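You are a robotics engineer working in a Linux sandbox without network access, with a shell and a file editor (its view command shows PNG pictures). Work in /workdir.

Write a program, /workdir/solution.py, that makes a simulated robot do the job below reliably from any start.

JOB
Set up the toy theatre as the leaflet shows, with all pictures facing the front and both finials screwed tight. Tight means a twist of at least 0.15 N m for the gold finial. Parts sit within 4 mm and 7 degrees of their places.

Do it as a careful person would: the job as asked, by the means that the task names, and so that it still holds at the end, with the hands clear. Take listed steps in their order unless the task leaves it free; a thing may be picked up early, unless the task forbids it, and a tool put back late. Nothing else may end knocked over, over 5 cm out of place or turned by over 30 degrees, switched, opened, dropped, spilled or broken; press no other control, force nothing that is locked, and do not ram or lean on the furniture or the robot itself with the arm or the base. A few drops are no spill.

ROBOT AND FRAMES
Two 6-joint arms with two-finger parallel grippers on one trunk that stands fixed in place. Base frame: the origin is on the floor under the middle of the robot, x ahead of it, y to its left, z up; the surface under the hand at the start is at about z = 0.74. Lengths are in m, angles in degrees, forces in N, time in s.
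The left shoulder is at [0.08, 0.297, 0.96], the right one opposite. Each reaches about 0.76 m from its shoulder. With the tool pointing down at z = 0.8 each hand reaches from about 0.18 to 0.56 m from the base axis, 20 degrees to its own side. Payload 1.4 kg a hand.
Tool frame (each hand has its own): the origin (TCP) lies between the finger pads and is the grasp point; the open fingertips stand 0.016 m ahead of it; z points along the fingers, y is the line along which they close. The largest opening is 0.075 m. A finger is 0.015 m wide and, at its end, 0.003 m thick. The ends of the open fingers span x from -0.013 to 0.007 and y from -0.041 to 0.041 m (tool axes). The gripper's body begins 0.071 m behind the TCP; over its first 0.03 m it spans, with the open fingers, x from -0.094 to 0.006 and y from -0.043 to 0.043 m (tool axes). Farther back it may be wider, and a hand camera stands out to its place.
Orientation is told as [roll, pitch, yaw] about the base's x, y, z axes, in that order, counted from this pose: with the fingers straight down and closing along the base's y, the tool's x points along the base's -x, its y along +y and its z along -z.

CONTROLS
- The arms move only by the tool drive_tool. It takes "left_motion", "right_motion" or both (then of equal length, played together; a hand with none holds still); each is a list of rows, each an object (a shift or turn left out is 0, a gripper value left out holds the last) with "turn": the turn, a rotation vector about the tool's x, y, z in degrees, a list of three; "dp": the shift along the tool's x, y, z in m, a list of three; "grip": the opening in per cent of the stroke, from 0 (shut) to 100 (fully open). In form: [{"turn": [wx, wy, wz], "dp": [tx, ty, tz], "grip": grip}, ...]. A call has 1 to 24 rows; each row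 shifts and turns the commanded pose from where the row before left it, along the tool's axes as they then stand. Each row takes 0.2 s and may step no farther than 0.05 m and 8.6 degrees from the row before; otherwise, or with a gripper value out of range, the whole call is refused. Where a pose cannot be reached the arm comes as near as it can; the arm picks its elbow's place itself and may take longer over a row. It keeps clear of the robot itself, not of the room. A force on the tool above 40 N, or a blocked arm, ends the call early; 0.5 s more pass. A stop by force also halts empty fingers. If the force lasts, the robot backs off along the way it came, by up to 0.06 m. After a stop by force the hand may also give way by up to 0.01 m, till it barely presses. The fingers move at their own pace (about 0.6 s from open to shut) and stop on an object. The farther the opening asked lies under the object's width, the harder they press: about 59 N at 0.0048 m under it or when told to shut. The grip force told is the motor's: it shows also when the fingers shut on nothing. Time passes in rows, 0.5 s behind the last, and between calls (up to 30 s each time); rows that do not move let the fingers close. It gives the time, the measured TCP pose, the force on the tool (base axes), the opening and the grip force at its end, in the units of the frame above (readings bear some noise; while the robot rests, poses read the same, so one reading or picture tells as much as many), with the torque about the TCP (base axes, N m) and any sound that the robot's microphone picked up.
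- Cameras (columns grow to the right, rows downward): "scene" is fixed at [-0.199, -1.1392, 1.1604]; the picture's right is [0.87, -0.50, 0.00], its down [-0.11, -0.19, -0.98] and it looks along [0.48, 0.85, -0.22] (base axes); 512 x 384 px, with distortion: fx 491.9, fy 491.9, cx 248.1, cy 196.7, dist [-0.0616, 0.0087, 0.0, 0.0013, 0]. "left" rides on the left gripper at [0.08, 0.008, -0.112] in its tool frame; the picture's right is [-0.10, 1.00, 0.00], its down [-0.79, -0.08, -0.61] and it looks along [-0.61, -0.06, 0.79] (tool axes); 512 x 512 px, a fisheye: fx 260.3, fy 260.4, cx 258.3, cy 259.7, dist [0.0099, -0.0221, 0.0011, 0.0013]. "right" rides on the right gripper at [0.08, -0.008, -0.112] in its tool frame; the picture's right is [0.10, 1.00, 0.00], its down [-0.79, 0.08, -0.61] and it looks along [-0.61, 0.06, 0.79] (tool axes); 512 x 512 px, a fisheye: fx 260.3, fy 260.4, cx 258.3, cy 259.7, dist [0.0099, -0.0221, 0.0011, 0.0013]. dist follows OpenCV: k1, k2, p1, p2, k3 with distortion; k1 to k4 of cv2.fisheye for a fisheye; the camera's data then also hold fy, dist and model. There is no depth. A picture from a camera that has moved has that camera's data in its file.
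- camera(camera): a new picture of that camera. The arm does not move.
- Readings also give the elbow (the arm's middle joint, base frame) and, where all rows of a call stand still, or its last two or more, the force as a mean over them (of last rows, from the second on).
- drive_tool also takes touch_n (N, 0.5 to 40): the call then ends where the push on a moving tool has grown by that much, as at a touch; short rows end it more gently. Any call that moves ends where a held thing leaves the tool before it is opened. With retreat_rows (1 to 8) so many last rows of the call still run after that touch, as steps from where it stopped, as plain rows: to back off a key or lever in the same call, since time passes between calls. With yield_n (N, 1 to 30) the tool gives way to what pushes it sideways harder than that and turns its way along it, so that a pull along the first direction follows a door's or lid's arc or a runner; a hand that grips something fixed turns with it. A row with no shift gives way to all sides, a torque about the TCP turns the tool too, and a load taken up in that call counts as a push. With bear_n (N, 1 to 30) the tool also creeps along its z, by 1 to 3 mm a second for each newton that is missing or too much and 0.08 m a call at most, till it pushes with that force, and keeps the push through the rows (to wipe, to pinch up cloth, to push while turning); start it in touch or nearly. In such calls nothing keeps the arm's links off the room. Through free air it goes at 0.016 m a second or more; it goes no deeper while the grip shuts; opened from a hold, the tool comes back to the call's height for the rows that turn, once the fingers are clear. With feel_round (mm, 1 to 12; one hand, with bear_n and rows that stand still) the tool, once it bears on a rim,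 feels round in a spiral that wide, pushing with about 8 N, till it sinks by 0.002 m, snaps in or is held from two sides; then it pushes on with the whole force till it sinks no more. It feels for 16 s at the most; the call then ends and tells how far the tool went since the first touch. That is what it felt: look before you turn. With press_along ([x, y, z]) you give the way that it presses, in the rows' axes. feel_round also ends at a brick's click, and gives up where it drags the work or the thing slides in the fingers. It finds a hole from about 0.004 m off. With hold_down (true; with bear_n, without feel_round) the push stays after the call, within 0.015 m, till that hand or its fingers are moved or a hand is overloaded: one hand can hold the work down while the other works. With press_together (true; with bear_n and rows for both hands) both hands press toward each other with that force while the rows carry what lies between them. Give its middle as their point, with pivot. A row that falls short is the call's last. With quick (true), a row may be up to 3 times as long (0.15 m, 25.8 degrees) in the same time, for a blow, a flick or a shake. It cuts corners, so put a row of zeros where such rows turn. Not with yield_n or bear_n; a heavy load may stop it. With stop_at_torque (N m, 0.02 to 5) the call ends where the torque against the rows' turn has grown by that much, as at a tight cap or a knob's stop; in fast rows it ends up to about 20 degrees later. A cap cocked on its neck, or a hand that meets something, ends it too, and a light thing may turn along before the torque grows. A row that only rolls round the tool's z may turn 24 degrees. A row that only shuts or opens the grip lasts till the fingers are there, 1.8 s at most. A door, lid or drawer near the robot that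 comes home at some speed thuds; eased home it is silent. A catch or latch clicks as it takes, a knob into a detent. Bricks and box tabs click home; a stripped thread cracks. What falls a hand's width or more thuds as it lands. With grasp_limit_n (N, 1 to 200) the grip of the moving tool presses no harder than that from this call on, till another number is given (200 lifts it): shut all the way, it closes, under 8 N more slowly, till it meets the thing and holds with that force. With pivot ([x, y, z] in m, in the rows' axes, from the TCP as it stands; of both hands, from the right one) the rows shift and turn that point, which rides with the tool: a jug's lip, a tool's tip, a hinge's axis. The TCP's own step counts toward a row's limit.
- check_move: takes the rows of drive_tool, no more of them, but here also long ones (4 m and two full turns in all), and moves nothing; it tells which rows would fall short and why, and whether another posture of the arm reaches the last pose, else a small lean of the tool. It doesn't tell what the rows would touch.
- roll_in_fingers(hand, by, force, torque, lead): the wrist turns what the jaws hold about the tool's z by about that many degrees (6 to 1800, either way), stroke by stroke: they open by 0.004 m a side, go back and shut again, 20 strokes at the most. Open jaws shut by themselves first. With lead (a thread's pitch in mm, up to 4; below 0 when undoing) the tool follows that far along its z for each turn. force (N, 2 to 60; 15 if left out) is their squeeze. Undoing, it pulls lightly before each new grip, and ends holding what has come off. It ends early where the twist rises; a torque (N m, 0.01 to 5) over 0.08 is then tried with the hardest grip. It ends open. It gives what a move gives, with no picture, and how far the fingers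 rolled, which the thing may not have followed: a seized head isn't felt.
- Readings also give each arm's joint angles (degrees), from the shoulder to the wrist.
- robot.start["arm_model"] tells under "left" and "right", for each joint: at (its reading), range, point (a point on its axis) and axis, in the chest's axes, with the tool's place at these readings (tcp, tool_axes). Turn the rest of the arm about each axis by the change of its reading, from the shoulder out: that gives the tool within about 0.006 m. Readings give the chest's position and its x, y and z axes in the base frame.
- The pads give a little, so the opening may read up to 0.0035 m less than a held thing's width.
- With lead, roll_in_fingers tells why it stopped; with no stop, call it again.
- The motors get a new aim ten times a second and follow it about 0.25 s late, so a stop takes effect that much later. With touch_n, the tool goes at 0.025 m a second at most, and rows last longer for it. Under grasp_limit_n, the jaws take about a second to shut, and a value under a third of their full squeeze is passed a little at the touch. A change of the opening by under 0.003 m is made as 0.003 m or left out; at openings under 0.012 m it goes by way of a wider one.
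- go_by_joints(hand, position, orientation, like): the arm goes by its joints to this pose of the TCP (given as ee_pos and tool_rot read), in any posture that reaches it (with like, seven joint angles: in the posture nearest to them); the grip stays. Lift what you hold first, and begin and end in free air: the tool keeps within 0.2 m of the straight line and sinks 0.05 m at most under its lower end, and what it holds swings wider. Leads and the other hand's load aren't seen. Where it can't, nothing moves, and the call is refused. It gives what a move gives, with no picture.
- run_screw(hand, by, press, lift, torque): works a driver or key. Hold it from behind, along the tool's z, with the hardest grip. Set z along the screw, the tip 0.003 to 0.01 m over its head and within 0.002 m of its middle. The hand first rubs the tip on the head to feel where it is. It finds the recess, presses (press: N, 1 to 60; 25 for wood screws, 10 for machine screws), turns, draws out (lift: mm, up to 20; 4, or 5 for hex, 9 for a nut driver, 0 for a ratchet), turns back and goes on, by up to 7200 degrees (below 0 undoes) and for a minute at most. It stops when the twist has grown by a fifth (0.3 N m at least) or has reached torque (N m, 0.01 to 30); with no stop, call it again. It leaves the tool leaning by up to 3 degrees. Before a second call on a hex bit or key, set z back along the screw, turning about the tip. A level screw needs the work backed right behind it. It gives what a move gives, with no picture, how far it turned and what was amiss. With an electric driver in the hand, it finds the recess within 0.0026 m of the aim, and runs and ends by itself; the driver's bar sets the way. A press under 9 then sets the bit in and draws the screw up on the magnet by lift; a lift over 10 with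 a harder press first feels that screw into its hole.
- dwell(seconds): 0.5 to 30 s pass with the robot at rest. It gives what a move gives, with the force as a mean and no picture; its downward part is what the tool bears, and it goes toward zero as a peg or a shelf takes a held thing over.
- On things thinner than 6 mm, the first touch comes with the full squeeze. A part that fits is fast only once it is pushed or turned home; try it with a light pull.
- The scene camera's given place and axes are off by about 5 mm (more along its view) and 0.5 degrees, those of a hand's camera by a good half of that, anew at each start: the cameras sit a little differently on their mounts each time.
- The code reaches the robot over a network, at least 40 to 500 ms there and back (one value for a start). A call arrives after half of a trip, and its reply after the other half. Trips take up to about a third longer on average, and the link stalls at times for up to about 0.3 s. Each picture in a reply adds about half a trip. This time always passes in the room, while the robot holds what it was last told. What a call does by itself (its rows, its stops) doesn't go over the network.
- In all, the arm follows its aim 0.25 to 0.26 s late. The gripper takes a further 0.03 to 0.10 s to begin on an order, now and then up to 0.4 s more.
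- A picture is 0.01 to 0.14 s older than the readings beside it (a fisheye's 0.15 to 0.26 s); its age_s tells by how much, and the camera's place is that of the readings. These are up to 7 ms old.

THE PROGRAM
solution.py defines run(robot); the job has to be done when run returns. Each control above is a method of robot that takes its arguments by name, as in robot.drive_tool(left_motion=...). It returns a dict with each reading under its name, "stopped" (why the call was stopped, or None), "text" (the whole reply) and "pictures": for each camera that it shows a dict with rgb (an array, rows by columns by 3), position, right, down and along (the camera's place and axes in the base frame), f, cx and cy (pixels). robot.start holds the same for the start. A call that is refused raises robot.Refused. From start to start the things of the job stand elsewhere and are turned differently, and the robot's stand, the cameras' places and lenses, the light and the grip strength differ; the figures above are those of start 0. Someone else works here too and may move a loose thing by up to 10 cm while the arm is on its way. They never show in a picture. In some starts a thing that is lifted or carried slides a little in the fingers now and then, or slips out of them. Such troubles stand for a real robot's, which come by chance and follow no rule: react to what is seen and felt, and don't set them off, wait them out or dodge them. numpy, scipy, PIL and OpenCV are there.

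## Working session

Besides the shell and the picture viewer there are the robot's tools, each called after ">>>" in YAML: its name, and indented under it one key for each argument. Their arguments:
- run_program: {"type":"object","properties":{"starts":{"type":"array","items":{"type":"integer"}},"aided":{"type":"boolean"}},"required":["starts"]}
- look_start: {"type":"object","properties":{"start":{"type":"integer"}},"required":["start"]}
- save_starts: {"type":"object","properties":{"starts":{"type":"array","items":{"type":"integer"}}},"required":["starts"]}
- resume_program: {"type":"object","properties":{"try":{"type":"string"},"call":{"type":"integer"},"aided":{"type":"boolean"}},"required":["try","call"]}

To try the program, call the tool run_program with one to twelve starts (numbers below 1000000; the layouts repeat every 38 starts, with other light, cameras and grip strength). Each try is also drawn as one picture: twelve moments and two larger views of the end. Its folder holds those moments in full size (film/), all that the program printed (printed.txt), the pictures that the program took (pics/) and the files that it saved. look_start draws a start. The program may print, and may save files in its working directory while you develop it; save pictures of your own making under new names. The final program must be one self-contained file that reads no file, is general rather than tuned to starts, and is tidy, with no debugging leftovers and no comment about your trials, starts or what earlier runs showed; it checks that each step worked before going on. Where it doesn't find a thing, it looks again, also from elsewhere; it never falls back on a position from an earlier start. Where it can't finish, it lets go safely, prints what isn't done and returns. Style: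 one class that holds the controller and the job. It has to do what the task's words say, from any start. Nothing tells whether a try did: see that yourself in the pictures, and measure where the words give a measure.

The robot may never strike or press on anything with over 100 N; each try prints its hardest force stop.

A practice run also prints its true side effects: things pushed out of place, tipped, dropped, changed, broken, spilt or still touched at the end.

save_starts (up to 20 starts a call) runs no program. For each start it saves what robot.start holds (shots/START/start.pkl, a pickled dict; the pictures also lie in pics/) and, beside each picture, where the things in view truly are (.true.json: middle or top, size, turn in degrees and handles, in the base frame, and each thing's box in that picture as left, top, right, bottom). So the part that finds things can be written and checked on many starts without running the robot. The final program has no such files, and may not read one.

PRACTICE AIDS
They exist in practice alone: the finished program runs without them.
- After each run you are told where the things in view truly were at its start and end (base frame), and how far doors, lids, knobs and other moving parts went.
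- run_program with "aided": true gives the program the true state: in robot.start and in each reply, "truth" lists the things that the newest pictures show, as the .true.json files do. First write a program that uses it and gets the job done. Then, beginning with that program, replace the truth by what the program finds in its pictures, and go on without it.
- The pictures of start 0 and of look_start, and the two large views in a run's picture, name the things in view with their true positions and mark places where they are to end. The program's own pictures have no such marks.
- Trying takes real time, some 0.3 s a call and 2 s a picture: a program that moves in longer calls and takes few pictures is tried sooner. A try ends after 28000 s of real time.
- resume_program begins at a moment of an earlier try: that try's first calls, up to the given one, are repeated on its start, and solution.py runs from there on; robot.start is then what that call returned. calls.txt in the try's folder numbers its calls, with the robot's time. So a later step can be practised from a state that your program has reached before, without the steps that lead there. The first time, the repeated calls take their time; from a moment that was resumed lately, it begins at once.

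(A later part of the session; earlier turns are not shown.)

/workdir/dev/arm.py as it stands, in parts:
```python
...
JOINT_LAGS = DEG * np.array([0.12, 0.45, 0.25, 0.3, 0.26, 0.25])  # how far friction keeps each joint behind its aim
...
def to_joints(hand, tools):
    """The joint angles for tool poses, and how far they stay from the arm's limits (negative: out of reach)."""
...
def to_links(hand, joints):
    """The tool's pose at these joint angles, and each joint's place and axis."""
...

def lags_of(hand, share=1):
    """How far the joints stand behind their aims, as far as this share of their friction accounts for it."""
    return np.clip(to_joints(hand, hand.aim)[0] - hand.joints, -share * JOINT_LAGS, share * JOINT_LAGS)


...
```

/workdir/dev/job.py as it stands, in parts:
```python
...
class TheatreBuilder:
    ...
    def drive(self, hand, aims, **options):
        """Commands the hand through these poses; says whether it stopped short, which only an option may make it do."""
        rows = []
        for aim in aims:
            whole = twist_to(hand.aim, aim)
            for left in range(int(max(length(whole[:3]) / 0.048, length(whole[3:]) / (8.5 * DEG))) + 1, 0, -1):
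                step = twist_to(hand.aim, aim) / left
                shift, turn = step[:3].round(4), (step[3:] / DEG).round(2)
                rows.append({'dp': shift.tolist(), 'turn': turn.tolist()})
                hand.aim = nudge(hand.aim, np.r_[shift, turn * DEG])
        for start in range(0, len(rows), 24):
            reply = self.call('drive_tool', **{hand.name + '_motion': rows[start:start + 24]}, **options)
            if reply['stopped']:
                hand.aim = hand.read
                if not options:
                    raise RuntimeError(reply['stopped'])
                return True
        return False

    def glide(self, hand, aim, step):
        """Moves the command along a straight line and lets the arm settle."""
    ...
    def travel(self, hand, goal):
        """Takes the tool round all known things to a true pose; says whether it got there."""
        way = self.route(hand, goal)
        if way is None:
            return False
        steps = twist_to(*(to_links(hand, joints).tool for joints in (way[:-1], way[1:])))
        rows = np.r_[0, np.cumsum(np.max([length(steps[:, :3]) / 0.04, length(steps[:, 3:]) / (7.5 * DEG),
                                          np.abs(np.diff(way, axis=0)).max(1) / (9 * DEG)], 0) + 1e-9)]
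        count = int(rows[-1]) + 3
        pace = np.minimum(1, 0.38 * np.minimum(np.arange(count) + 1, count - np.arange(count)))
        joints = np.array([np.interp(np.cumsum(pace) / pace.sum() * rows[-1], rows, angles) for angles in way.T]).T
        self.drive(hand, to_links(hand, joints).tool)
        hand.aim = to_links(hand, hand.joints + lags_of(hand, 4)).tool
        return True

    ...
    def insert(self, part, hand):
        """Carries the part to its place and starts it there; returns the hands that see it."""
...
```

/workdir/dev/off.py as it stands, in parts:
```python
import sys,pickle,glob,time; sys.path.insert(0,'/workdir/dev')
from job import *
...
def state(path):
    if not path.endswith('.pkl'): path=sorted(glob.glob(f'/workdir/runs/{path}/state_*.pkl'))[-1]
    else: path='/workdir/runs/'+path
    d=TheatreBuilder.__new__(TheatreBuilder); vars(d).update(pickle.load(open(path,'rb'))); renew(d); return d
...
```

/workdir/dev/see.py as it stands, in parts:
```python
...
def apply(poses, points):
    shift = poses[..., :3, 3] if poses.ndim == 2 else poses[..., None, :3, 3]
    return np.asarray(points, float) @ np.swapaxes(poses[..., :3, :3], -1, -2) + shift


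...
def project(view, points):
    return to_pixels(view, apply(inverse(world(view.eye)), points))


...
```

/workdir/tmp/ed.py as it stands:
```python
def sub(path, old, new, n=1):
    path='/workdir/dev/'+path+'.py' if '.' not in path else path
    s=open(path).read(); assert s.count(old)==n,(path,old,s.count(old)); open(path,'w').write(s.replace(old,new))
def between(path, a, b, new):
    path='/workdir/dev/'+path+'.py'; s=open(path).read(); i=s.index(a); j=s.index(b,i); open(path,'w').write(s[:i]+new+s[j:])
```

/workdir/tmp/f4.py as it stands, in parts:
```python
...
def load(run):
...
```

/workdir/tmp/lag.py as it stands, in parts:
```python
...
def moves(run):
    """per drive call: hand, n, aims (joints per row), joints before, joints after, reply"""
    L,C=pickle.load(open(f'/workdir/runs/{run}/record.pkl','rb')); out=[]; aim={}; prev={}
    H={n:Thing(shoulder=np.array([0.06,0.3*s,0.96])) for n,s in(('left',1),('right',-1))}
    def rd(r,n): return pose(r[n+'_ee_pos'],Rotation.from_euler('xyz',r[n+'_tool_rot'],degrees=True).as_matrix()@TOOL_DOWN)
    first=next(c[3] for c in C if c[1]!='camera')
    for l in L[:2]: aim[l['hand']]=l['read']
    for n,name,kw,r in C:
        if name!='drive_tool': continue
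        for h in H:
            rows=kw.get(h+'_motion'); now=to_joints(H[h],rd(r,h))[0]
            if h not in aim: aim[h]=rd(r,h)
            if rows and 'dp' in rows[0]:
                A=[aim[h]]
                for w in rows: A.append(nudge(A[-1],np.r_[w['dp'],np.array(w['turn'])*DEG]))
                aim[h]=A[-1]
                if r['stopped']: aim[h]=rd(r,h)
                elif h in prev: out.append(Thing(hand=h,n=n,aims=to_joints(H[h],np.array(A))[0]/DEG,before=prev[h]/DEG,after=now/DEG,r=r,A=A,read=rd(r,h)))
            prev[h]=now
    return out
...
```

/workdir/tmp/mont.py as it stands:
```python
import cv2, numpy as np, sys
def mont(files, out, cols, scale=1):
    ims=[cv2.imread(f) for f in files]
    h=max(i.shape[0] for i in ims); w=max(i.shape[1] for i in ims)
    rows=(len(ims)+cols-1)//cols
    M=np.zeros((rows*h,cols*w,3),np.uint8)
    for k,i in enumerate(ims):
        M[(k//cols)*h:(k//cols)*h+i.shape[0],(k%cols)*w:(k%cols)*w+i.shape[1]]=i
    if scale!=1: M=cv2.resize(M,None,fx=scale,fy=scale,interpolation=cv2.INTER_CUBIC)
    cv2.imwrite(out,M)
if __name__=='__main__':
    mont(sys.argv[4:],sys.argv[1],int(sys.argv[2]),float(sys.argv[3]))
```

```bash
cd /workdir && PYTHONPATH=tmp python - <<'E'
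from ed import *
sub('job',"""        hand.aim = to_links(hand, hand.joints + lags_of(hand, 4)).tool
""","")
sub('job',"""        return False

    def glide(""","""        return False

    def glide(""")
sub('arm',"""def lags_of(hand, share=1):
    \"\"\"How far the joints stand behind their aims, as far as this share of their friction accounts for it.\"\"\"
    return np.clip(to_joints(hand, hand.aim)[0] - hand.joints, -share * JOINT_LAGS, share * JOINT_LAGS)""",
"""def lags_of(hand):
    \"\"\"How far the joints stand behind their aims, as far as their friction accounts for it.\"\"\"
    return np.clip(to_joints(hand, hand.aim)[0] - hand.joints, -JOINT_LAGS, JOINT_LAGS)""")
E
f(){ sed -n "$2,$3p" runs/$1/log.txt | sed 's/-> None //; s/  */ /g; s/\[ /[/g' | cut -c1-${W:-240}; }; f 031_start50 216 234; echo; f 031_start50 1278 1294; echo; f 031_start50 1618 1636
```

```text
 #145 < peck 84.4s 
 #145 < insert -> [left,right] 164.3s 
 #145 > press_home flower bank left [left,right]
 #146 < move left [464.6 -10.1 783.1] 0.002 9.2s F[-2.7 2.3 0.6] w3.2 err[0.4 -0.1 3.9 -0.1 0.1 0. ]
 #148 align ok 0.3s [(790, 0.9), (862, 0.9)] {'stage': (854, 0.96), 'flower bank': (276, 0.78)} l[-0.3 -0.2 -0.4 0. 0. 0. ] r[-0. 0. 0. 0. 0. -0.] pt[-1.4 -0.6 1.2 0.8 1. 0.7]
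 seen 0.80 col 0.56 miss [-1.8 -0.8 2.2 -0.9 -0.8 1. ] tilt [0.8 1.2 0.7]
 #149 < move left [465.2 -9.1 778.2] 0.002 9.5s F[4. -3. 2.] w3.2 err[-0.4 -0.8 9.8 0. 0.1 0.3]
 #151 align ok 0.3s [(788, 0.9), (858, 0.9)] {'stage': (862, 0.96), 'flower bank': (270, 0.74)} l[-0.1 -0.4 0.4 0.1 0. -0. ] r[-0. 0. -0. 0. 0. -0.] pt[-0.4 -0.5 0.6 0.2 0.3 -0.2]
 seen 0.75 col 0.57 miss [-1.7 -1.4 2.2 -1.4 -1.4 1.9] tilt [0.2 0.5 0.2]
 #152 < move left [465.6 -8.5 771.7] 0.002 11.0s F[1.9 -1.7 7.3] w3.2 err[-0.9 -0.9 14.7 0.1 0.4 0.3]
 #154 align ok 0.2s [(783, 0.9), (857, 0.9)] {'stage': (866, 0.97), 'flower bank': (264, 0.75)} l[-1.1 -0.4 -0.5 -0. -0. 0.1] r[-0. -0. -0. -0. 0. -0.] pt[-0. -0. 0.4 0.2 -0.1 -0. ]
 seen 0.77 col 0.56 miss [-1.7 -1.6 2.2 -1.4 -1.6 1.7] tilt [0.3 0.2 0.2]
 #155 < move left [465.7 -8.6 785.4] 0.002 13.0s F[-4. 1.6 0. ] w3.2 err[-1.2 -1.5 4.6 0. 0.3 0.1]
 #156 < set_opening left 0.013 3.1s F[-0.5 -0.8 0.1] w13.3
 #156 < press_home 59.4s 
 #157 < move left [466.2 -3.5 829.4] 2.3s F[5. -3.9 0.1] w13.3 err[3.6 -1.7 6. -0.5 -0.7 -0. ]
 #159 align ok 0.2s [(968, 0.87), (1134, 0.92)] {'stage': (1086, 0.96), 'flower bank': (357, 0.76)} l[0.4 -0.5 1.3 0.1 0.1 0.2] r[-0. -0. -0. -0. -0. 0.] pt[-0. -0.4 -1.7 0.1 -0.4 -0.2]
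 seen 0.83 col 0.57 miss [-1.4 -1.9 3. -1.5 -1.9 2.8] tilt [0.1 -0.1 -0. ]
#159 !! install: the flower bank doesn't sit right

 #933 > press_home mountain left [left,right]
 #934 < move left [562.9 85.5 805.1] 0.002 8.1s F[-3.1 2.2 1.7] w3.2 err[-0.3 -0.5 9.5 -0.7 -0.1 0.2]
 #936 align ok 0.3s [(601, 0.95), (1045, 0.86)] {'stage': (786, 0.94), 'mountain': (272, 0.83)} l[0.2 0.6 -1.3 -0.1 -0.1 -0.1] r[0. -0. -0.1 0. 0. -0. ] pt[-0.2 0.1 0.2 0.1 0.1 -0.2]
 seen 0.84 col 0.24 miss [0.3 -0.1 6.9 0.5 -0.1 8.4] tilt [-0.7 -0. 0.1]
 #937 < move left [563. 85.2 800.9] 0.002 5.7s F[0.9 2.3 3.8] w3.2 err[0.3 0.4 13.7 -0.9 0. 0.1]
 #939 align ok 0.3s [(588, 0.95), (1033, 0.86)] {'stage': (771, 0.95), 'mountain': (267, 0.82)} l[0.3 0.2 -0.4 0. 0. -0. ] r[-0. -0. -0. 0. 0. 0.] pt[-0.2 -0.1 0.1 -0.1 0.2 -0.1]
 seen 0.82 col 0.25 miss [0.3 -0.1 6.1 0.5 -0. 8.1] tilt [-1.1 0.2 0.1]
 #940 < move left [563. 85.1 795. ] 0.002 6.1s F[0.3 1.9 5.4] w3.2 err[0.5 1.9 15.4 -0.8 0.2 0.3]
 #942 align ok 0.3s [(620, 0.96), (1036, 0.86)] {'stage': (776, 0.95), 'mountain': (288, 0.86)} l[0.1 -0. -0.4 0. -0. 0. ] r[0. -0. -0. 0. -0. -0.] pt[-0.2 -1.6 2.6 -2. -0. -0.1]
 seen 0.82 col 0.24 miss [0.2 -0.1 2.7 0.5 0.1 8. ] tilt [-2.8 0.2 0.1]
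 #943 < move left [563.2 84.7 808.9] 0.002 8.5s F[-9.5 3.5 -0.1] w3.2 err[0.4 0.8 6.4 -0.4 0.6 0. ]
 #944 < set_opening left 0.013 2.4s F[-0.8 0. -0.5] w13.3
 #944 < press_home 40.6s 
 #945 < move left [565.3 98. 861.1] 5.7s F[-3. 0.3 0.3] w13.3 err[4. -3.7 12.1 -0.5 -1.5 -0.4]
 #947 align ok 0.3s [(691, 0.88), (1050, 0.82)] {'stage': (803, 0.94), 'mountain': (297, 0.58)} l[2.4 -2.6 1.2 0.3 0.2 -0.2] r[0.1 -0.1 -0.1 -0. -0. 0. ] pt[-0.7 -0.1 -0.5 0.1 0.1 -0.5]
 seen 0.86 col 0.33 miss [-0.4 0.2 6.1 -1.4 0.3 6.7] tilt [-0.3 0.7 -0.5]
#947 !! install: the mountain doesn't sit right

 #1123 < peck 19.8s 
 #1123 < insert -> [left,right] 42.6s 
 #1123 > press_home right post left [left,right]
 #1124 < move left [404.5 -93. 890.6] 0.002 8.0s F[-2.6 3.9 3. ] w15.1 err[-0.2 -0.3 12.8 -0.7 -0.4 -0. ]
 #1126 align ok 0.2s [(685, 0.87), (811, 0.83)] {'stage': (274, 0.89), 'right post': (432, 0.82)} l[-0.1 0.8 -1. -0.1 -0.1 -0. ] r[0.1 0. -0.1 -0. 0. -0. ] pt[-0. 0.5 -0. 0.2 0. -0.1]
 seen 0.88 col 0.29 miss [1.4 -1.2 9.7 1.4 -1.2 9.8] tilt [-0.6 -0.4 -0.1]
 #1127 < move left [404.5 -93.1 886.6] 0.002 4.9s F[0.4 -0.1 6.3] w15.1 err[0. -0.4 17.5 -0.7 -0.5 -0. ]
 #1129 align ok 0.3s [(685, 0.87), (810, 0.83)] {'stage': (272, 0.91), 'right post': (432, 0.81)} l[0.6 0.3 -0.4 -0. 0. -0. ] r[0. 0. -0. -0. 0. -0.] pt[-0.1 0.2 0. 0. 0.1 -0.2]
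 seen 0.90 col 0.27 miss [1.3 -1.1 9.6 1.3 -1.1 9.7] tilt [-0.6 -0.4 -0.2]
 #1130 < move left [404.5 -93.3 880.6] 0.002 5.5s F[0.4 1.1 7.8] w15.1 err[-0.2 -0.6 22.8 -1.1 -0.6 0.5]
 #1132 align ok 0.2s [(681, 0.88), (813, 0.82)] {'stage': (274, 0.88), 'right post': (432, 0.83)} l[0.2 0.8 -0.9 -0.1 -0. -0.1] r[0. 0. -0. -0. 0. -0.] pt[-0.6 1.7 0.2 0.7 0.2 -0.3]
 seen 0.93 col 0.27 miss [1.1 -1.1 9.7 1.2 -1.1 9.8] tilt [-0.5 -0.3 0.3]
 #1133 < move left [404.5 -93.4 894.3] 0.002 6.8s F[-0.4 0.4 4.2] w15.1 err[0.4 0.3 10.2 -0.6 -0.3 0.2]
 #1134 < set_opening left 0.025 2.8s F[-0.3 -0.3 0.9] w24.9
 #1134 < press_home 37.7s 
 #1135 < move left [403.2 -78.8 951. ] 4.3s F[-0.4 -1.3 -1. ] w24.9 err[0.4 -1.4 0.7 -0.2 -0.2 -0. ]
 #1137 align ok 0.2s [(698, 0.83), (866, 0.75)] {'stage': (272, 0.82), 'right post': (492, 0.63)} l[-0. -1.4 1.5 0.2 0. 0.2] r[-0. 0. -0. -0. 0. -0.] pt[-0.2 0.7 -0. 0.7 -0.1 -0.4]
 seen 0.95 col 0.30 miss [1. -0.6 10.3 0.9 -0.6 10.2] tilt [0.1 -0.4 -0.2]
#1137 !! install: the right post doesn't sit right
```

```bash
cd /workdir && ls runs/031_start50 | head -60 | tr '\n' ' '; f(){ sed -n "$2,$3p" runs/$1/log.txt | sed 's/-> None //; s/  */ /g; s/\[ /[/g' | cut -c1-${W:-240}; }; echo; f 031_start50 235 270 | grep -v "aim\|scan\|travel"; echo;  f 031_start50 1295 1330 | grep -v "aim\|scan\|travel"; f 031_start50 1637 1672 | grep -v "aim\|scan\|travel"; python tmp/mont.py tmp/m.png 3 0.55 runs/031_start50/ov/158_left.jpg runs/031_start50/ov/159_right.jpg runs/031_start50/ov/946_left.jpg runs/031_start50/ov/947_right.jpg runs/031_start50/ov/1136_left.jpg runs/031_start50/ov/1137_right.jpg
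```

```text
calls.txt film film.png log.txt ov pics printed.txt record.pkl solution.py state_008.pkl state_096.pkl state_1004.pkl state_1050.pkl state_1081.pkl state_1137.pkl state_1150.pkl state_1264.pkl state_1309.pkl state_1408.pkl state_1434.pkl state_1452.pkl state_1480.pkl state_1517.pkl state_159.pkl state_172.pkl state_225.pkl state_278.pkl state_369.pkl state_459.pkl state_552.pkl state_650.pkl state_739.pkl state_791.pkl state_880.pkl state_947.pkl state_960.pkl views_008.pkl views_1017.pkl views_109.pkl views_1150.pkl views_1277.pkl views_1422.pkl views_1450.pkl views_1468.pkl views_1493.pkl views_172.pkl views_382.pkl views_472.pkl views_565.pkl views_751.pkl views_892.pkl views_960.pkl views_998.pkl 
== checkpoint 159 RECOVER t=295.5
#160 < set_opening right 0.009 1.2s F[-0.4 -0.6 0.6] w9.9
#161 < move left [468.3 0.2 862.9] 1.7s F[0. 1.5 -0.1] w13.3 err[1.6 -1. 1.7 -0.3 -0.4 -0.2]
#162 < move right [332.7 -40.8 900.5] 1.6s F[1.3 1.2 -0.5] w9.9 err[0.7 0.6 0.6 0.2 -0.2 0. ]
#162 > search [flower bank,left post,right post,arch] [[0.5 0. 0.8]]
 #163 < set_opening left 0 0.9s F[-1. 0.6 -1.1] w0.0
 #165 align ok 0.1s [(936, 0.97)] {'stage': (588, 0.99)} l[-0.5 -0.7 -0.1 0.3 -0.2 0.2]
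 #166 < set_opening right 0 1.1s F[0.4 -0.1 -0.2] w0.0
 #168 align ok 0.1s [(582, 0.79)] {'stage': (105, 0.96)} r[-2.1 -0.7 -0.4 0.4 -0.5 -0.1]
 #170 align ok 0.2s [(526, 0.89)] {'stage': (92, 0.96)} r[0.3 -1. 0.8 0.1 0.1 0.2] st[-0.1 0.4 0. 0. 0. 0. ]
 #172 align ok 0.2s [(1312, 0.9)] {'stage': (595, 0.99)} l[-0.3 1.1 -0.3 -0.5 -0.3 -0. ] st[-0. -0.4 0. 0. 0. -0. ]
 #172 locate 4 views 39s flower bank [-49.9 -0.6 8.1] left post [75.4 -242.9 65.3] right post [-20. -359.5 3.5] arch [-25. -170.5 10.5] right finial [-120.3 -233.8 -3.6] left finial [-120.1 -313.8 -3.7]
#172 < search 58.8s 
#172 > install flower bank
#172 < install 0.0s 
== checkpoint 172 creature t=321.0

== checkpoint 947 RECOVER t=1553.1
#948 < set_opening right 0.009 1.0s F[0.3 0.1 0.2] w9.9
#949 < move left [566.7 104.6 899.8] 1.3s F[-4. 0.3 0.7] w13.3 err[-3.5 0.2 0.5 -0.3 -0.4 0.1]
#950 < move right [490.4 -53.8 924.8] 1.2s F[4.5 0.4 -0.6] w9.9 err[-2.8 -2.2 -8.8 -0.6 1.2 0.1]
#950 > search [mountain,left post,right post,arch] [[0.6 0. 0.8]]
 #951 < set_opening left 0 0.7s F[-0.1 0.3 0.4] w0.0
 #953 align ok 0.1s [(592, 0.95)] {'stage': (341, 0.99)} l[-0.4 1.2 -0.2 -0.2 -0. 0. ]
 #954 < set_opening right 0 0.9s F[0.7 -0.2 0.1] w0.0
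 #956 align ok 0.2s [(636, 0.82)] {'stage': (80, 0.95)} r[-2.4 1.1 0.5 0.1 -0.3 -0.1]
 #958 align ok 0.2s [(481, 0.75)] {'stage': (17, 0.82)} r[-0.8 -0. 0.2 -0.1 0.1 -0. ]
 #960 align ok 0.2s [(1315, 0.87)] {'stage': (355, 0.89)} l[-1.4 0.6 0.1 0. -0.2 0.1] st[-0.4 -0.1 0. 0. 0. 0. ]
 #960 locate 4 views 48s mountain [46.7 -0.8 34.7] left post [74.8 -243.3 65.8] right post [-26.4 -334.2 4.1] arch [-25. -170.9 10.6] right finial [-120.2 -234.7 -3.8] left finial [-120.5 -314.1 -3. ]
#960 < search 64.0s 
#960 > install mountain
#960 < install 0.0s 
== checkpoint 960 night sky t=1577.4
== checkpoint 1137 RECOVER t=1961.1
#1138 < set_opening right 0.009 1.2s F[0.5 -0.3 -0.2] w9.9
#1139 < move left [400.6 -71.4 978.9] 1.4s F[-0.3 0.4 -1.4] w24.9 err[-0.2 -0.5 3.5 -0.4 -0.4 0. ]
#1140 < move right [319.6 -171.6 904.7] 1.4s F[0.6 -0.5 -1.9] w9.9 err[3. -0. -0.2 -0.1 -0.5 -0.1]
#1140 > search [right post,arch,right finial,left finial] [[0.4 -0.1 0.8]]
 #1141 < set_opening left 0 0.8s F[-0.2 -0.4 -1. ] w0.0
 #1143 align ok 0.2s [(846, 0.92)] {'stage': (257, 0.91)} l[-1.9 -0.9 -0.2 0.3 -0.2 -0. ] st[0.4 -0.3 0. 0. 0. 0.1]
 #1144 < set_opening right 0 1.0s F[0.1 -0.4 -0.1] w0.0
 #1146 align ok 0.2s [(692, 0.8)] {'stage': (88, 0.86)} r[-3. 0.5 2.5 -0.1 -0.2 -0.1]
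 #1148 align ok 0.2s [(596, 0.84)] {'stage': (93, 0.95)} r[-0.5 -0.2 -0.6 0.1 0. -0. ]
 #1150 align ok 0.2s [(426, 0.77)] {'stage': (212, 0.68)} l[-0.6 -0.5 0.1 0. 0.1 0. ]
 #1150 locate 4 views 39s right post [-108.8 -106.5 70.6] arch [-52.7 -182.1 10.2] right finial [-125.6 -338.4 -3.3] left finial [-137.4 -259.1 -3.3]
#1150 < search 61.2s 
#1150 > install right post
#1150 < install 0.0s 
== checkpoint 1150 arch t=1993.2
```

View /workdir/tmp/m.png

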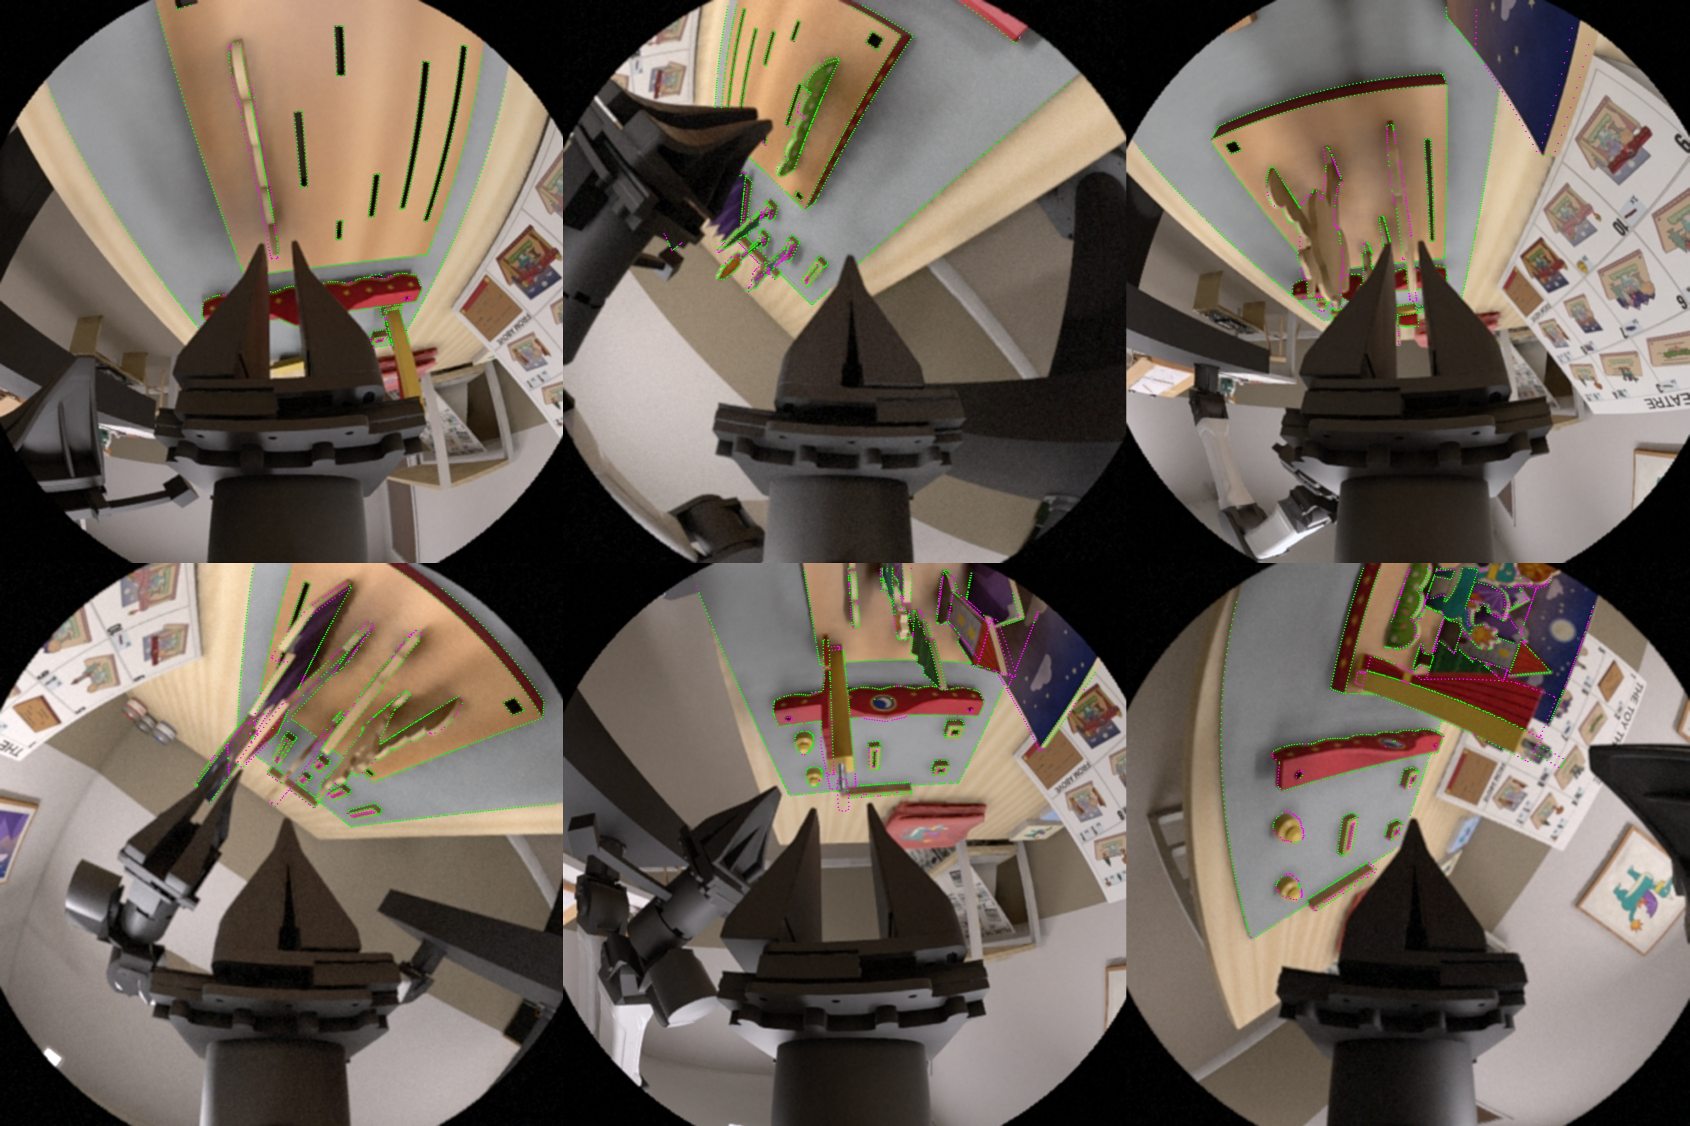

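```bash
cd /workdir && cat > tmp/f.sh <<'E'
#!/bin/bash
sed -n "$2,$3p" /workdir/runs/$1/log.txt | sed 's/-> None //; s/  */ /g; s/\[ /[/g' | cut -c1-${W:-240}
E
chmod +x tmp/f.sh; tmp/f.sh 031_start50 1402 1416;  tmp/f.sh 031_start50 1930 2012 | grep -v "align ok" | cut -c1-170
```

```text
 #998 < scan -> [thing] 3.4s 
 #998 locate 3 views 40s left post [57.6 -239.4 65.3] right post [-29.6 -344.7 4.5] arch [-52.3 -182.3 10.8] right finial [-125.4 -338.3 -2.8] left finial [-137.2 -260.7 -2.3]
 #998 < search 53.3s 
 #998 < pull_board 184.5s 
 #998 < make_way -> True 190.2s 
 #998 plan night sky 1.2 l4 1s
 #998 > take night sky thing
 #999 < set_opening left 0.018 17.7s F[0.2 -0.9 0.3] w18.0
 #1000 < travel left [511.1 311.9 923.1] -> True 2.0s F[-3.3 -0.6 -0.5] w18.0 err[0.1 -4.2 3.1 0.1 -0.5 -0.2]
 #1001 align ok 0.2s [(1229, 0.86)] {'stage': (204, 0.92), 'night sky': (129, 0.55)} l[0.7 -0.2 0.3 0.1 -0.2 -0.3] st[-0.2 0.3 0. 0. 0. 0. ] pt[0.6 -0.1 0. 0.1 1.6 0.5]
 seen 0.84 col 0.21
 #1002 < move left [516.5 306.2 904.1] 1.4s F[-1.7 -0.8 -1.1] w18.0 err[0.7 -1.7 0.8 -0.2 -0.5 -0.3]
 #1003 align ok 0.2s [(1148, 0.88)] {'stage': (195, 0.95), 'night sky': (109, 0.32)} l[1.3 0.1 -0.6 -0.1 0. -0.2] pt[-0. -0.1 0. 0.1 0.3 -0.4]
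 #1004 align ok 0.1s [(1151, 0.88)] {'stage': (192, 0.96), 'night sky': (112, 0.36)} l[0. 0. 0. 0. -0. -0.] pt[-0.9 0.5 -0. 1.9 0.7 -0.8]
#1004 !! take: the night sky isn't seen where it should be
 #1336 < move right [407.4 -99.7 941.9] 0.004 4.0s F[-0.7 -1.1 -0.4] w22.3 err[-0.8 -0. -4.5 -0.3 0.4 0.1]
 seen 0.93 col 0.47 miss [-0.4 0.7 11.4 -0.4 0.7 11.4] tilt [-0.3 0.4 0.1]
 #1339 < move right [405.1 -101. 931.7] 0.002 3.7s F[1.2 0.9 2.5] w22.3 err[2.2 1.8 3.6 0.4 -0.9 -0. ]
 seen 0.91 col 0.46 miss [0.9 1.5 9.6 0.9 1.5 9.6] tilt [0.3 -1. 0. ]
 #1342 < move right [407. -100.6 941.8] 0.004 4.4s F[-1.4 -1.9 -0.9] w22.3 err[0.4 0.6 -4.5 -0.3 0.3 0.2]
 seen 0.92 col 0.49 miss [0.4 1.8 12.2 0.4 1.8 12.2] tilt [-0.2 0.3 0.3]
 #1345 < move right [405.5 -102. 930.8] 0.002 4.6s F[1.7 1.5 4. ] w22.3 err[3.3 2.7 4.5 0.5 -0.9 0.3]
 seen 0.86 col 0.48 miss [1.7 1.8 10.3 1.7 1.8 10.3] tilt [0.3 -1.1 0.4]
 #1348 < move right [407.6 -100.7 941.2] 0.004 4.8s F[-2.3 -1.7 -1. ] w22.3 err[-0.3 0.4 -5.7 -0.3 0.6 -0. ]
 seen 0.90 col 0.46 miss [0.1 0.9 10.4 0.1 0.9 10.4] tilt [-0.3 0.6 0.1]
 #1351 < move right [404.2 -102.9 930.7] 0.002 6.4s F[1.4 1.5 3.3] w22.3 err[0.7 1.6 1.8 0.4 -0.6 0.1]
 seen 0.92 col 0.50 miss [0.2 -0.4 7.1 0.2 -0.4 7.1] tilt [0.4 -0.5 0. ]
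 #1353 < peck 77.4s 
 #1353 < insert -> [right,left] 94.4s 
 #1353 > screw right finial right [right,left]
 #1354 sweep 3 False J6 36 Tz 0.03 F [2. 0.8 0.2] err [1.1 0.9 0.1]
 #1355 < set_opening right 0.036 2.0s F[1.4 0.4 0.4] w36.5
 #1356 sweep 12 False J6 104 Tz -0.03 F [-2.6 -0.7 0.2] err [1.3 0.3 -3.4]
 seen 0.91 col 0.40 miss [0.9 -1.1 7.2 0.9 -1.1 7.2] tilt [-0.1 -0.1 -11.6]
 #1359 < set_opening right 0 5.5s F[4.1 2.4 2.1] w24.9
 #1360 drive_tool ! stopped in row 5 (right hand): the torque grew by the amount asked; the commanded pose is now the measured one ['stopped in row 5 (right hand): the to
 #1360 sweep 11 True J6 82 Tz -0.06 F [-1.3 0.3 0.1] err [-4.4 -5. -1.6]
 #1361 < set_opening right 0.036 3.0s F[-1. -0.6 -0.2] w35.4
 #1362 sweep 5 False J6 104 Tz -0.02 F [-0.5 -0.7 0. ] err [2.3 0.8 -2.1]
 seen 0.93 col 0.40 miss [2. -3.2 6.8 2. -3.2 6.8] tilt [-0.1 -0.1 -11.6]
 #1364 > tighten right finial right array
 #1365 sweep 1 False J6 97 Tz -0.01 F [0.9 1. 0.4] err [1.4 2.1 -1.3]
 #1366 sweep 1 False J6 91 Tz -0.01 F [1.9 0.5 0.8] err [2.3 1.2 1.2]
 #1367 sweep 1 False J6 85 Tz 0.01 F [1.3 1. 0.5] err [1.8 0.9 0.8]
 #1368 sweep 1 False J6 79 Tz 0.06 F [2.5 0. 0. ] err [2.1 1. 0.2]
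 #1369 sweep 1 False J6 72 Tz -0.01 F [1.2 1. 0.2] err [1.1 0.3 0.4]
 #1370 sweep 1 False J6 66 Tz 0.05 F [-0.9 0.1 -0.5] err [2. 0.5 1.5]
 #1371 sweep 1 False J6 60 Tz 0.04 F [1.3 -0.3 -0.2] err [2.2 1.2 1.6]
 #1372 sweep 1 False J6 54 Tz 0.0 F [1.5 0.7 0.2] err [2.5 0.9 0.7]
 #1373 sweep 1 False J6 48 Tz 0.05 F [-2.4 -1.4 -0.7] err [1.3 1. 1. ]
 #1374 sweep 1 False J6 42 Tz 0.03 F [1. 0.7 0.6] err [1.8 0.2 1.3]
 #1375 sweep 11 False J6 104 Tz 0.03 F [-1.7 -0.4 0. ] err [1.8 0.2 -1.5]
 #1376 < set_opening right 0 2.5s F[-3.4 -0.9 -0.1] w22.3
 #1377 sweep 1 False J6 97 Tz 0.04 F [-0.7 -0.7 -0.6] err [-0.6 -0.1 0.9]
 #1378 sweep 1 False J6 92 Tz 0.03 F [0.8 0.2 1.6] err [-0.5 -0.5 0.8]
 #1379 sweep 1 False J6 85 Tz 0.06 F [1.6 0.3 0.2] err [-0.8 0.5 0.9]
 #1380 sweep 1 False J6 79 Tz 0.02 F [1. 0.7 -0.6] err [-0.3 -0.3 1. ]
 #1381 sweep 1 False J6 73 Tz 0.06 F [1.5 0.8 0.2] err [-0.1 0.5 0.9]
 #1382 sweep 1 False J6 66 Tz 0.02 F [1.6 0.9 0.6] err [-0.1 0.8 0.9]
 #1383 sweep 1 False J6 60 Tz 0.03 F [1.4 1.2 0.8] err [0.1 0.7 0.9]
 #1384 sweep 1 False J6 54 Tz 0.09 F [1.6 0.9 0.8] err [0.4 0.5 0.8]
 #1385 sweep 1 False J6 49 Tz 0.1 F [1. 0.3 0.7] err [0.2 0.6 0.8]
 #1386 sweep 1 False J6 43 Tz 0.13 F [-0.6 -0.7 -0.5] err [0.7 0.7 0.8]
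 #1386 < tighten -> False 70.1s 
 #1387 < set_opening right 0.036 3.6s F[0.2 -0.1 -0.4] w36.2
 #1388 sweep 11 False J6 103 Tz -0.07 F [-0.3 0.4 0.7] err [2.1 -0.2 -0.9]
 seen 0.94 col 0.45 miss [3.5 -4.9 7.1 3.5 -4.9 7.1] tilt [-0.1 -0.1 -11.6]
 #1391 < set_opening right 0 2.7s F[-0.5 0.6 1.4] w22.3
 #1392 drive_tool ! stopped in row 10 (right hand): the torque grew by the amount asked; the commanded pose is now the measured one ['stopped in row 10 (right hand): the 
 #1392 sweep 11 True J6 51 Tz 0.01 F [-0.1 -0.1 0.2] err [1.3 0.4 1. ]
 #1393 < set_opening right 0.036 2.9s F[-0.9 -0.1 -0.6] w36.2
 #1394 sweep 10 False J6 103 Tz -0.02 F [-2. -0.6 -1.7] err [-1. -0.9 -1.2]
 seen 0.96 col 0.51 miss [5.1 -6.6 6.6 5.1 -6.6 6.6] tilt [-0.1 -0.1 -11.6]
 #1396 > tighten right finial right array
 #1397 sweep 1 False J6 96 Tz 0.03 F [1.6 1.4 0.4] err [-0.4 0.1 0.1]
 #1398 sweep 1 False J6 90 Tz 0.03 F [1.4 0. -0.6] err [0.1 0.4 1.9]
 #1399 sweep 1 False J6 84 Tz 0.03 F [1.5 0. 0.9] err [0.8 0.4 1.7]
 #1400 sweep 1 False J6 78 Tz 0.02 F [1.9 0.6 0. ] err [0. -0.2 2. ]
 #1401 sweep 1 False J6 72 Tz 0.02 F [2.1 0.6 -0.2] err [-0.9 -1. 1.4]
 #1402 sweep 1 False J6 65 Tz -0.03 F [-0.3 0.3 -0.1] err [0.5 -0.4 1.3]
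 #1403 sweep 1 False J6 59 Tz 0.01 F [1.7 0.5 -0.1] err [-0.6 -0.3 -0.6]
 #1404 sweep 1 False J6 53 Tz 0.05 F [1.3 1.5 0.8] err [0.5 0.2 1. ]
 #1405 sweep 1 False J6 47 Tz 0.01 F [0.4 0. 0.3] err [0. -0.4 0.1]
 #1406 sweep 1 False J6 41 Tz -0.03 F [1.9 0.8 -0.8] err [0. -0.7 0.2]
 #1407 sweep 11 False J6 102 Tz -0.04 F [-0.1 0.3 -0.1] err [-0.5 0.4 -2. ]
 #1408 < set_opening right 0 2.0s F[-3.7 -0.9 -0.3] w0.0
#1408 !! tighten: the fingers missed the right finial
== checkpoint 1408 RECOVER t=2400.1
```

```bash
cd /workdir && cat dev/find.py | sed -n 1,147p
```

```text
from arm import *


# ---------------------------------------------------------------- searching pictures

def likeness(colours, paints):
    """How much the colours look like these paints, from 0 to 1; shade and sheen count less than hue."""
    miss, tones = tone(colours) - TONES[paints], TONES[paints]
    vivid, ray = length(tones[..., :2]), unit(tones[..., :2] + 1e-6)
    paler = np.sum(miss[..., :2] * ray, -1) / (0.05 + 0.22 * vivid)
    other = (miss[..., 0] * ray[..., 1] - miss[..., 1] * ray[..., 0]) / (0.05 + 0.07 * vivid)
    return (1 + (paler ** 2 + other ** 2 + (miss[..., 2] / 0.35) ** 2) / 6) ** -3 * (paints != PAINT['unknown'])


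def resting(model, up):
    """The model's pose with this side up, its middle over the origin and its lowest point at height 0."""
    axes = Rotation.align_vectors([Z], [up])[0].as_matrix()
    skin = model.skin @ axes.T
    return pose(-np.r_[(axes @ model.middle)[:2], skin[:, 2].min()], axes)


def stencil(model, rest):
    """Points that are seen from above on the resting model, their paints, and points on the floor around it."""
    skin = apply(rest, model.skin)
    pitch = max(2 * MM, np.sqrt(np.prod(np.ptp(skin, axis=0)[:2]) / 160))
    low, high = skin.min(0) - 3 * pitch, skin.max(0) + 3 * pitch
    grid = np.mgrid[low[0]:high[0]:pitch, low[1]:high[1]:pitch, 0:1].reshape(3, -1).T
    rays = unit(grid - 2 * Z)
    face, depth = cast(2 * Z, rays, apply(rest, model.faces))
    apart = cKDTree(skin[:, :2]).query(grid[:, :2])[0]
    rim = grid[(face < 0) & (apart > 5 * MM) & (apart < 5 * MM + 1.2 * pitch)]
    return (2 * Z + rays * depth[:, None])[face >= 0], model.paints[face[face >= 0]], rim[::len(rim) // 40 + 1]


def backdrop(view, nodes):
    """The view at half size: its colours, how well the known things explain them, and the points of these that it shows."""
    grid = np.mgrid[0:view.rgb.shape[0]:2, 0:view.rgb.shape[1]:2].transpose(1, 2, 0)[..., ::-1] + 0.0
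    colours = view.rgb[::2, ::2]
    _, behind, depths = (each.reshape(grid.shape[:2]) for each in look_along(view, grid.reshape(-1, 2), nodes))
    explained = np.max([likeness(colours, np.roll(behind, step, axis)) for step in (-1, 1) for axis in (0, 1)], 0)
    return Thing(view=view, colours=colours, explained=explained,
                 floors=world(view.eye)[:3, 3] + to_rays(view, grid) * depths[..., None],
                 clear=in_picture(view, grid) & (behind != PAINT['hand']) & (depths < 0.55))


def suggest(back, model, ups, turns, most):
    """Poses at which the model, lying on the known things, would explain colours that these don't explain."""
    view, floors, origin = back.view, back.floors, world(back.view.eye)[:3, 3]
    own = np.unique(model.paints)
    evidence = np.stack([(likeness(back.colours, paint) - back.explained) * back.clear for paint in own] + [0.0 * back.clear])
    evidence[own.size] = -np.maximum(evidence[np.flatnonzero(own != PAINT['board'])].max(0), 0)
    evidence = ndimage.gaussian_filter(evidence, (0, 0.8, 0.8))
    evidence[:, [0, -1]] = evidence[:, :, [0, -1]] = 0
    scored = []
    for up in ups:
        rest = resting(model, up)
        points, paints, rim = stencil(model, rest)
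        layers = np.r_[np.searchsorted(own, paints), np.full(len(rim), own.size)]
        weights = np.r_[np.full(len(points), 1 / len(points)), np.full(len(rim), 0.8 / len(rim))]
        main = np.bincount(layers[:len(points)], paints != PAINT['board']).argmax()
        anchors = points[layers[:len(points)] == main]
        anchors = anchors[len(anchors) // 8::len(anchors) // 4 + 1]
        pitch = max(3 * MM, model.radius / 16)
        seeds = floors[(evidence[main] > 0.25) & (floors[..., 2] < TABLE_HEIGHT + 0.035)]
        seeds = seeds[thin_out(seeds[:, :2], pitch)][:, None]
        seeds = seeds + (origin - seeds) * anchors[:, 2:] / (origin[2] - seeds[..., 2:])
        for turn in turns if len(seeds) else ():
            middles = (seeds - anchors @ spin(turn * Z).T).reshape(-1, 3)
            poses = pose(middles[thin_out(middles, pitch)], spin(turn * Z))
            cells = to_pixels(view, apply(inverse(world(view.eye)) @ poses, np.r_[points, rim])) / 2
            cells = np.clip(np.round(cells).astype(int), 0, np.array(floors.shape[1::-1]) - 1)
            scores = evidence[layers, cells[..., 1], cells[..., 0]] @ weights
            scored += [(scores[k], id(up), poses[k] @ rest) for k in np.argsort(-scores)[:4] if scores[k] > 0.1]
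    chosen = []
    for score, kind, place in sorted(scored, key=lambda each: -each[0]):
        if len(chosen) < most and not any(kind == other and alike(model, place, taken, 0.5) for _, other, taken in chosen):
            chosen.append((score, kind, place))
    return [(score, place) for score, _, place in chosen]


def alike(model, first, second, within):
    """Whether the model fills the same space at two poses, within this share of its size."""
    apart = cKDTree(apply(first, model.skin)).query(apply(second, model.skin[::8]))[0]
    return np.percentile(apart, 95) < within * (0.3 * model.radius + 0.015)


def shows(result, node):
    """Whether a fit found the node's outline, as far as the pictures should show it."""
    return result.count[node.name] < 25 or result.share[node.name] > 0.4


def agreement(views, nodes, node):
    """How much of the node the pictures should show, and how well the colours match its paints at each spot."""
    seen, matches = [], [np.zeros(1)]
    for view in views:
        pixels = project(view, apply(world(node), node.model.skin[::3]))
        pixels = pixels[thin_out(pixels, 3)]
        inside = pixels[in_picture(view, pixels)]
        owners, paints, _ = look_along(view, inside, nodes)
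        own = (owners == [each is node for each in nodes].index(True)) & (paints != PAINT['unknown'])
        seen.append(own.sum() / len(pixels))
        if own.any():
            matches.append(likeness(sample(view.rgb, inside[None, own])[0], paints[own]))
    return max(seen), np.concatenate(matches)


def weigh(views, nodes, model, place):
    """Fits the model to the views from this place on: how well it shows there (about 1 at best), and its pose then."""
    trial = frame('trial', None, place, model)
    for shift, turn, rounds in ((6, 8, 3), (2, 4, 2)):
        result = fit(views, nodes + [trial], [trial], [(trial, spread_about(trial, shift, turn))], rounds)
        count, share = result.count['trial'], result.share['trial']
        if share < 0.2:
            return 0.0, trial.pose
    seen, colours = agreement(views, nodes + [trial], trial)
    sunk = max(0, TABLE_HEIGHT - apply(trial.pose, model.skin)[:, 2].min())
    return share * count / (count + 8) + 0.6 * colours.mean() - 0.5 * max(0, 0.5 - seen) - 25 * sunk, trial.pose


def sightings(backs, nodes, guide, ups):
    """The different poses at which the views seem to show the guide, with their scores."""
    views, turns = [back.view for back in backs], np.arange(0, 360, 10) * DEG
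    guesses = [(*guess, back.view) for back in backs for guess in suggest(back, guide, ups, turns, 6)]
    found = []
    for worth, place, view in sorted(guesses, key=lambda each: -each[0])[:24]:
        sight = world(view.eye)[:3, 3] - apply(place, guide.middle)
        for raised in (place, shifted(place, 0.016 * sight / sight[2]))[:2 if worth > 0.3 else 1]:
            if not any(score > 1 and alike(guide, raised, taken, 0.15) for score, taken in found):
                found.append(weigh(views, nodes, guide, raised))
    found.sort(key=lambda each: -each[0])
    return [(score, place) for k, (score, place) in enumerate(found)
            if score > 0.4 and not any(alike(guide, place, taken, 0.1) for _, taken in found[:k])]


def readings_of(views, nodes, part, place):
    """The scores and the poses of the likeliest ways in which the part can be turned at this place."""
    def colours(trial):
        return np.sum(np.minimum(agreement(views, nodes + [trial], trial)[1], 0.45) - 0.15)

    trials = [frame('trial', None, place @ mixup, part.model) for mixup in part.mixups]
    return [weigh(views, nodes, part.model, trial.pose) for trial in sorted(trials, key=colours)[-3:]]


def clash(first, first_place, second, second_place):
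    """Whether two parts would fill the same space."""
    apart = cKDTree(apply(first_place, first.model.skin)).query(apply(second_place, second.model.skin))[0]
    return (apart < 4 * MM).sum() > 0.3 * min(len(first.model.skin), len(second.model.skin))
```

```bash
cd /workdir && cat > tmp/crop.py <<'E'
"""crop.py out RUN part size n... : crops (raw | overlay) round a part in pictures"""
import sys,pickle,glob; sys.path.insert(0,'/workdir/dev')
from off import *
import __main__; __main__.Thing=Thing
out,run,name,size=sys.argv[1:5]; size=int(size)
L,C=pickle.load(open(f'/workdir/runs/{run}/record.pkl','rb')); d=state(run); tiles=[]
for n in map(int,sys.argv[5:]):
    l=[x for x in L if x['n']==n][-1]; h=d.left if l['hand']=='left' else d.right
    v=d.optics[h.name]; h.tool.pose=l['tool']; h.eye.pose=l['eye']; v.eye=h.eye
    P=l['poses'].get(name,l['poses']['stage']); mid=d.P[name].model.middle if name in d.P else 0*Z
    c=(project(v,apply(P,mid[None]))[0]*2).astype(int).clip(size,1024-size)
    im=cv2.imread(f'/workdir/runs/{run}/ov/{n:03d}_{h.name}.jpg')[c[1]-size:c[1]+size,c[0]-size:c[0]+size]
    im=cv2.resize(im,(400,400),interpolation=cv2.INTER_CUBIC); cv2.putText(im,f'{n} {h.name}',(5,20),0,0.6,(0,255,255),2); tiles.append(im)
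while len(tiles)%4: tiles.append(0*tiles[0])
cv2.imwrite(out,np.vstack([np.hstack(tiles[k:k+4]) for k in range(0,len(tiles),4)]))
E
python tmp/crop.py tmp/m.png 031_start50 "right finial" 130 1352 1353 1357 1358 1363 1364 1389 1390 1395 1396 1349 1350
```

```text
(no output)
```

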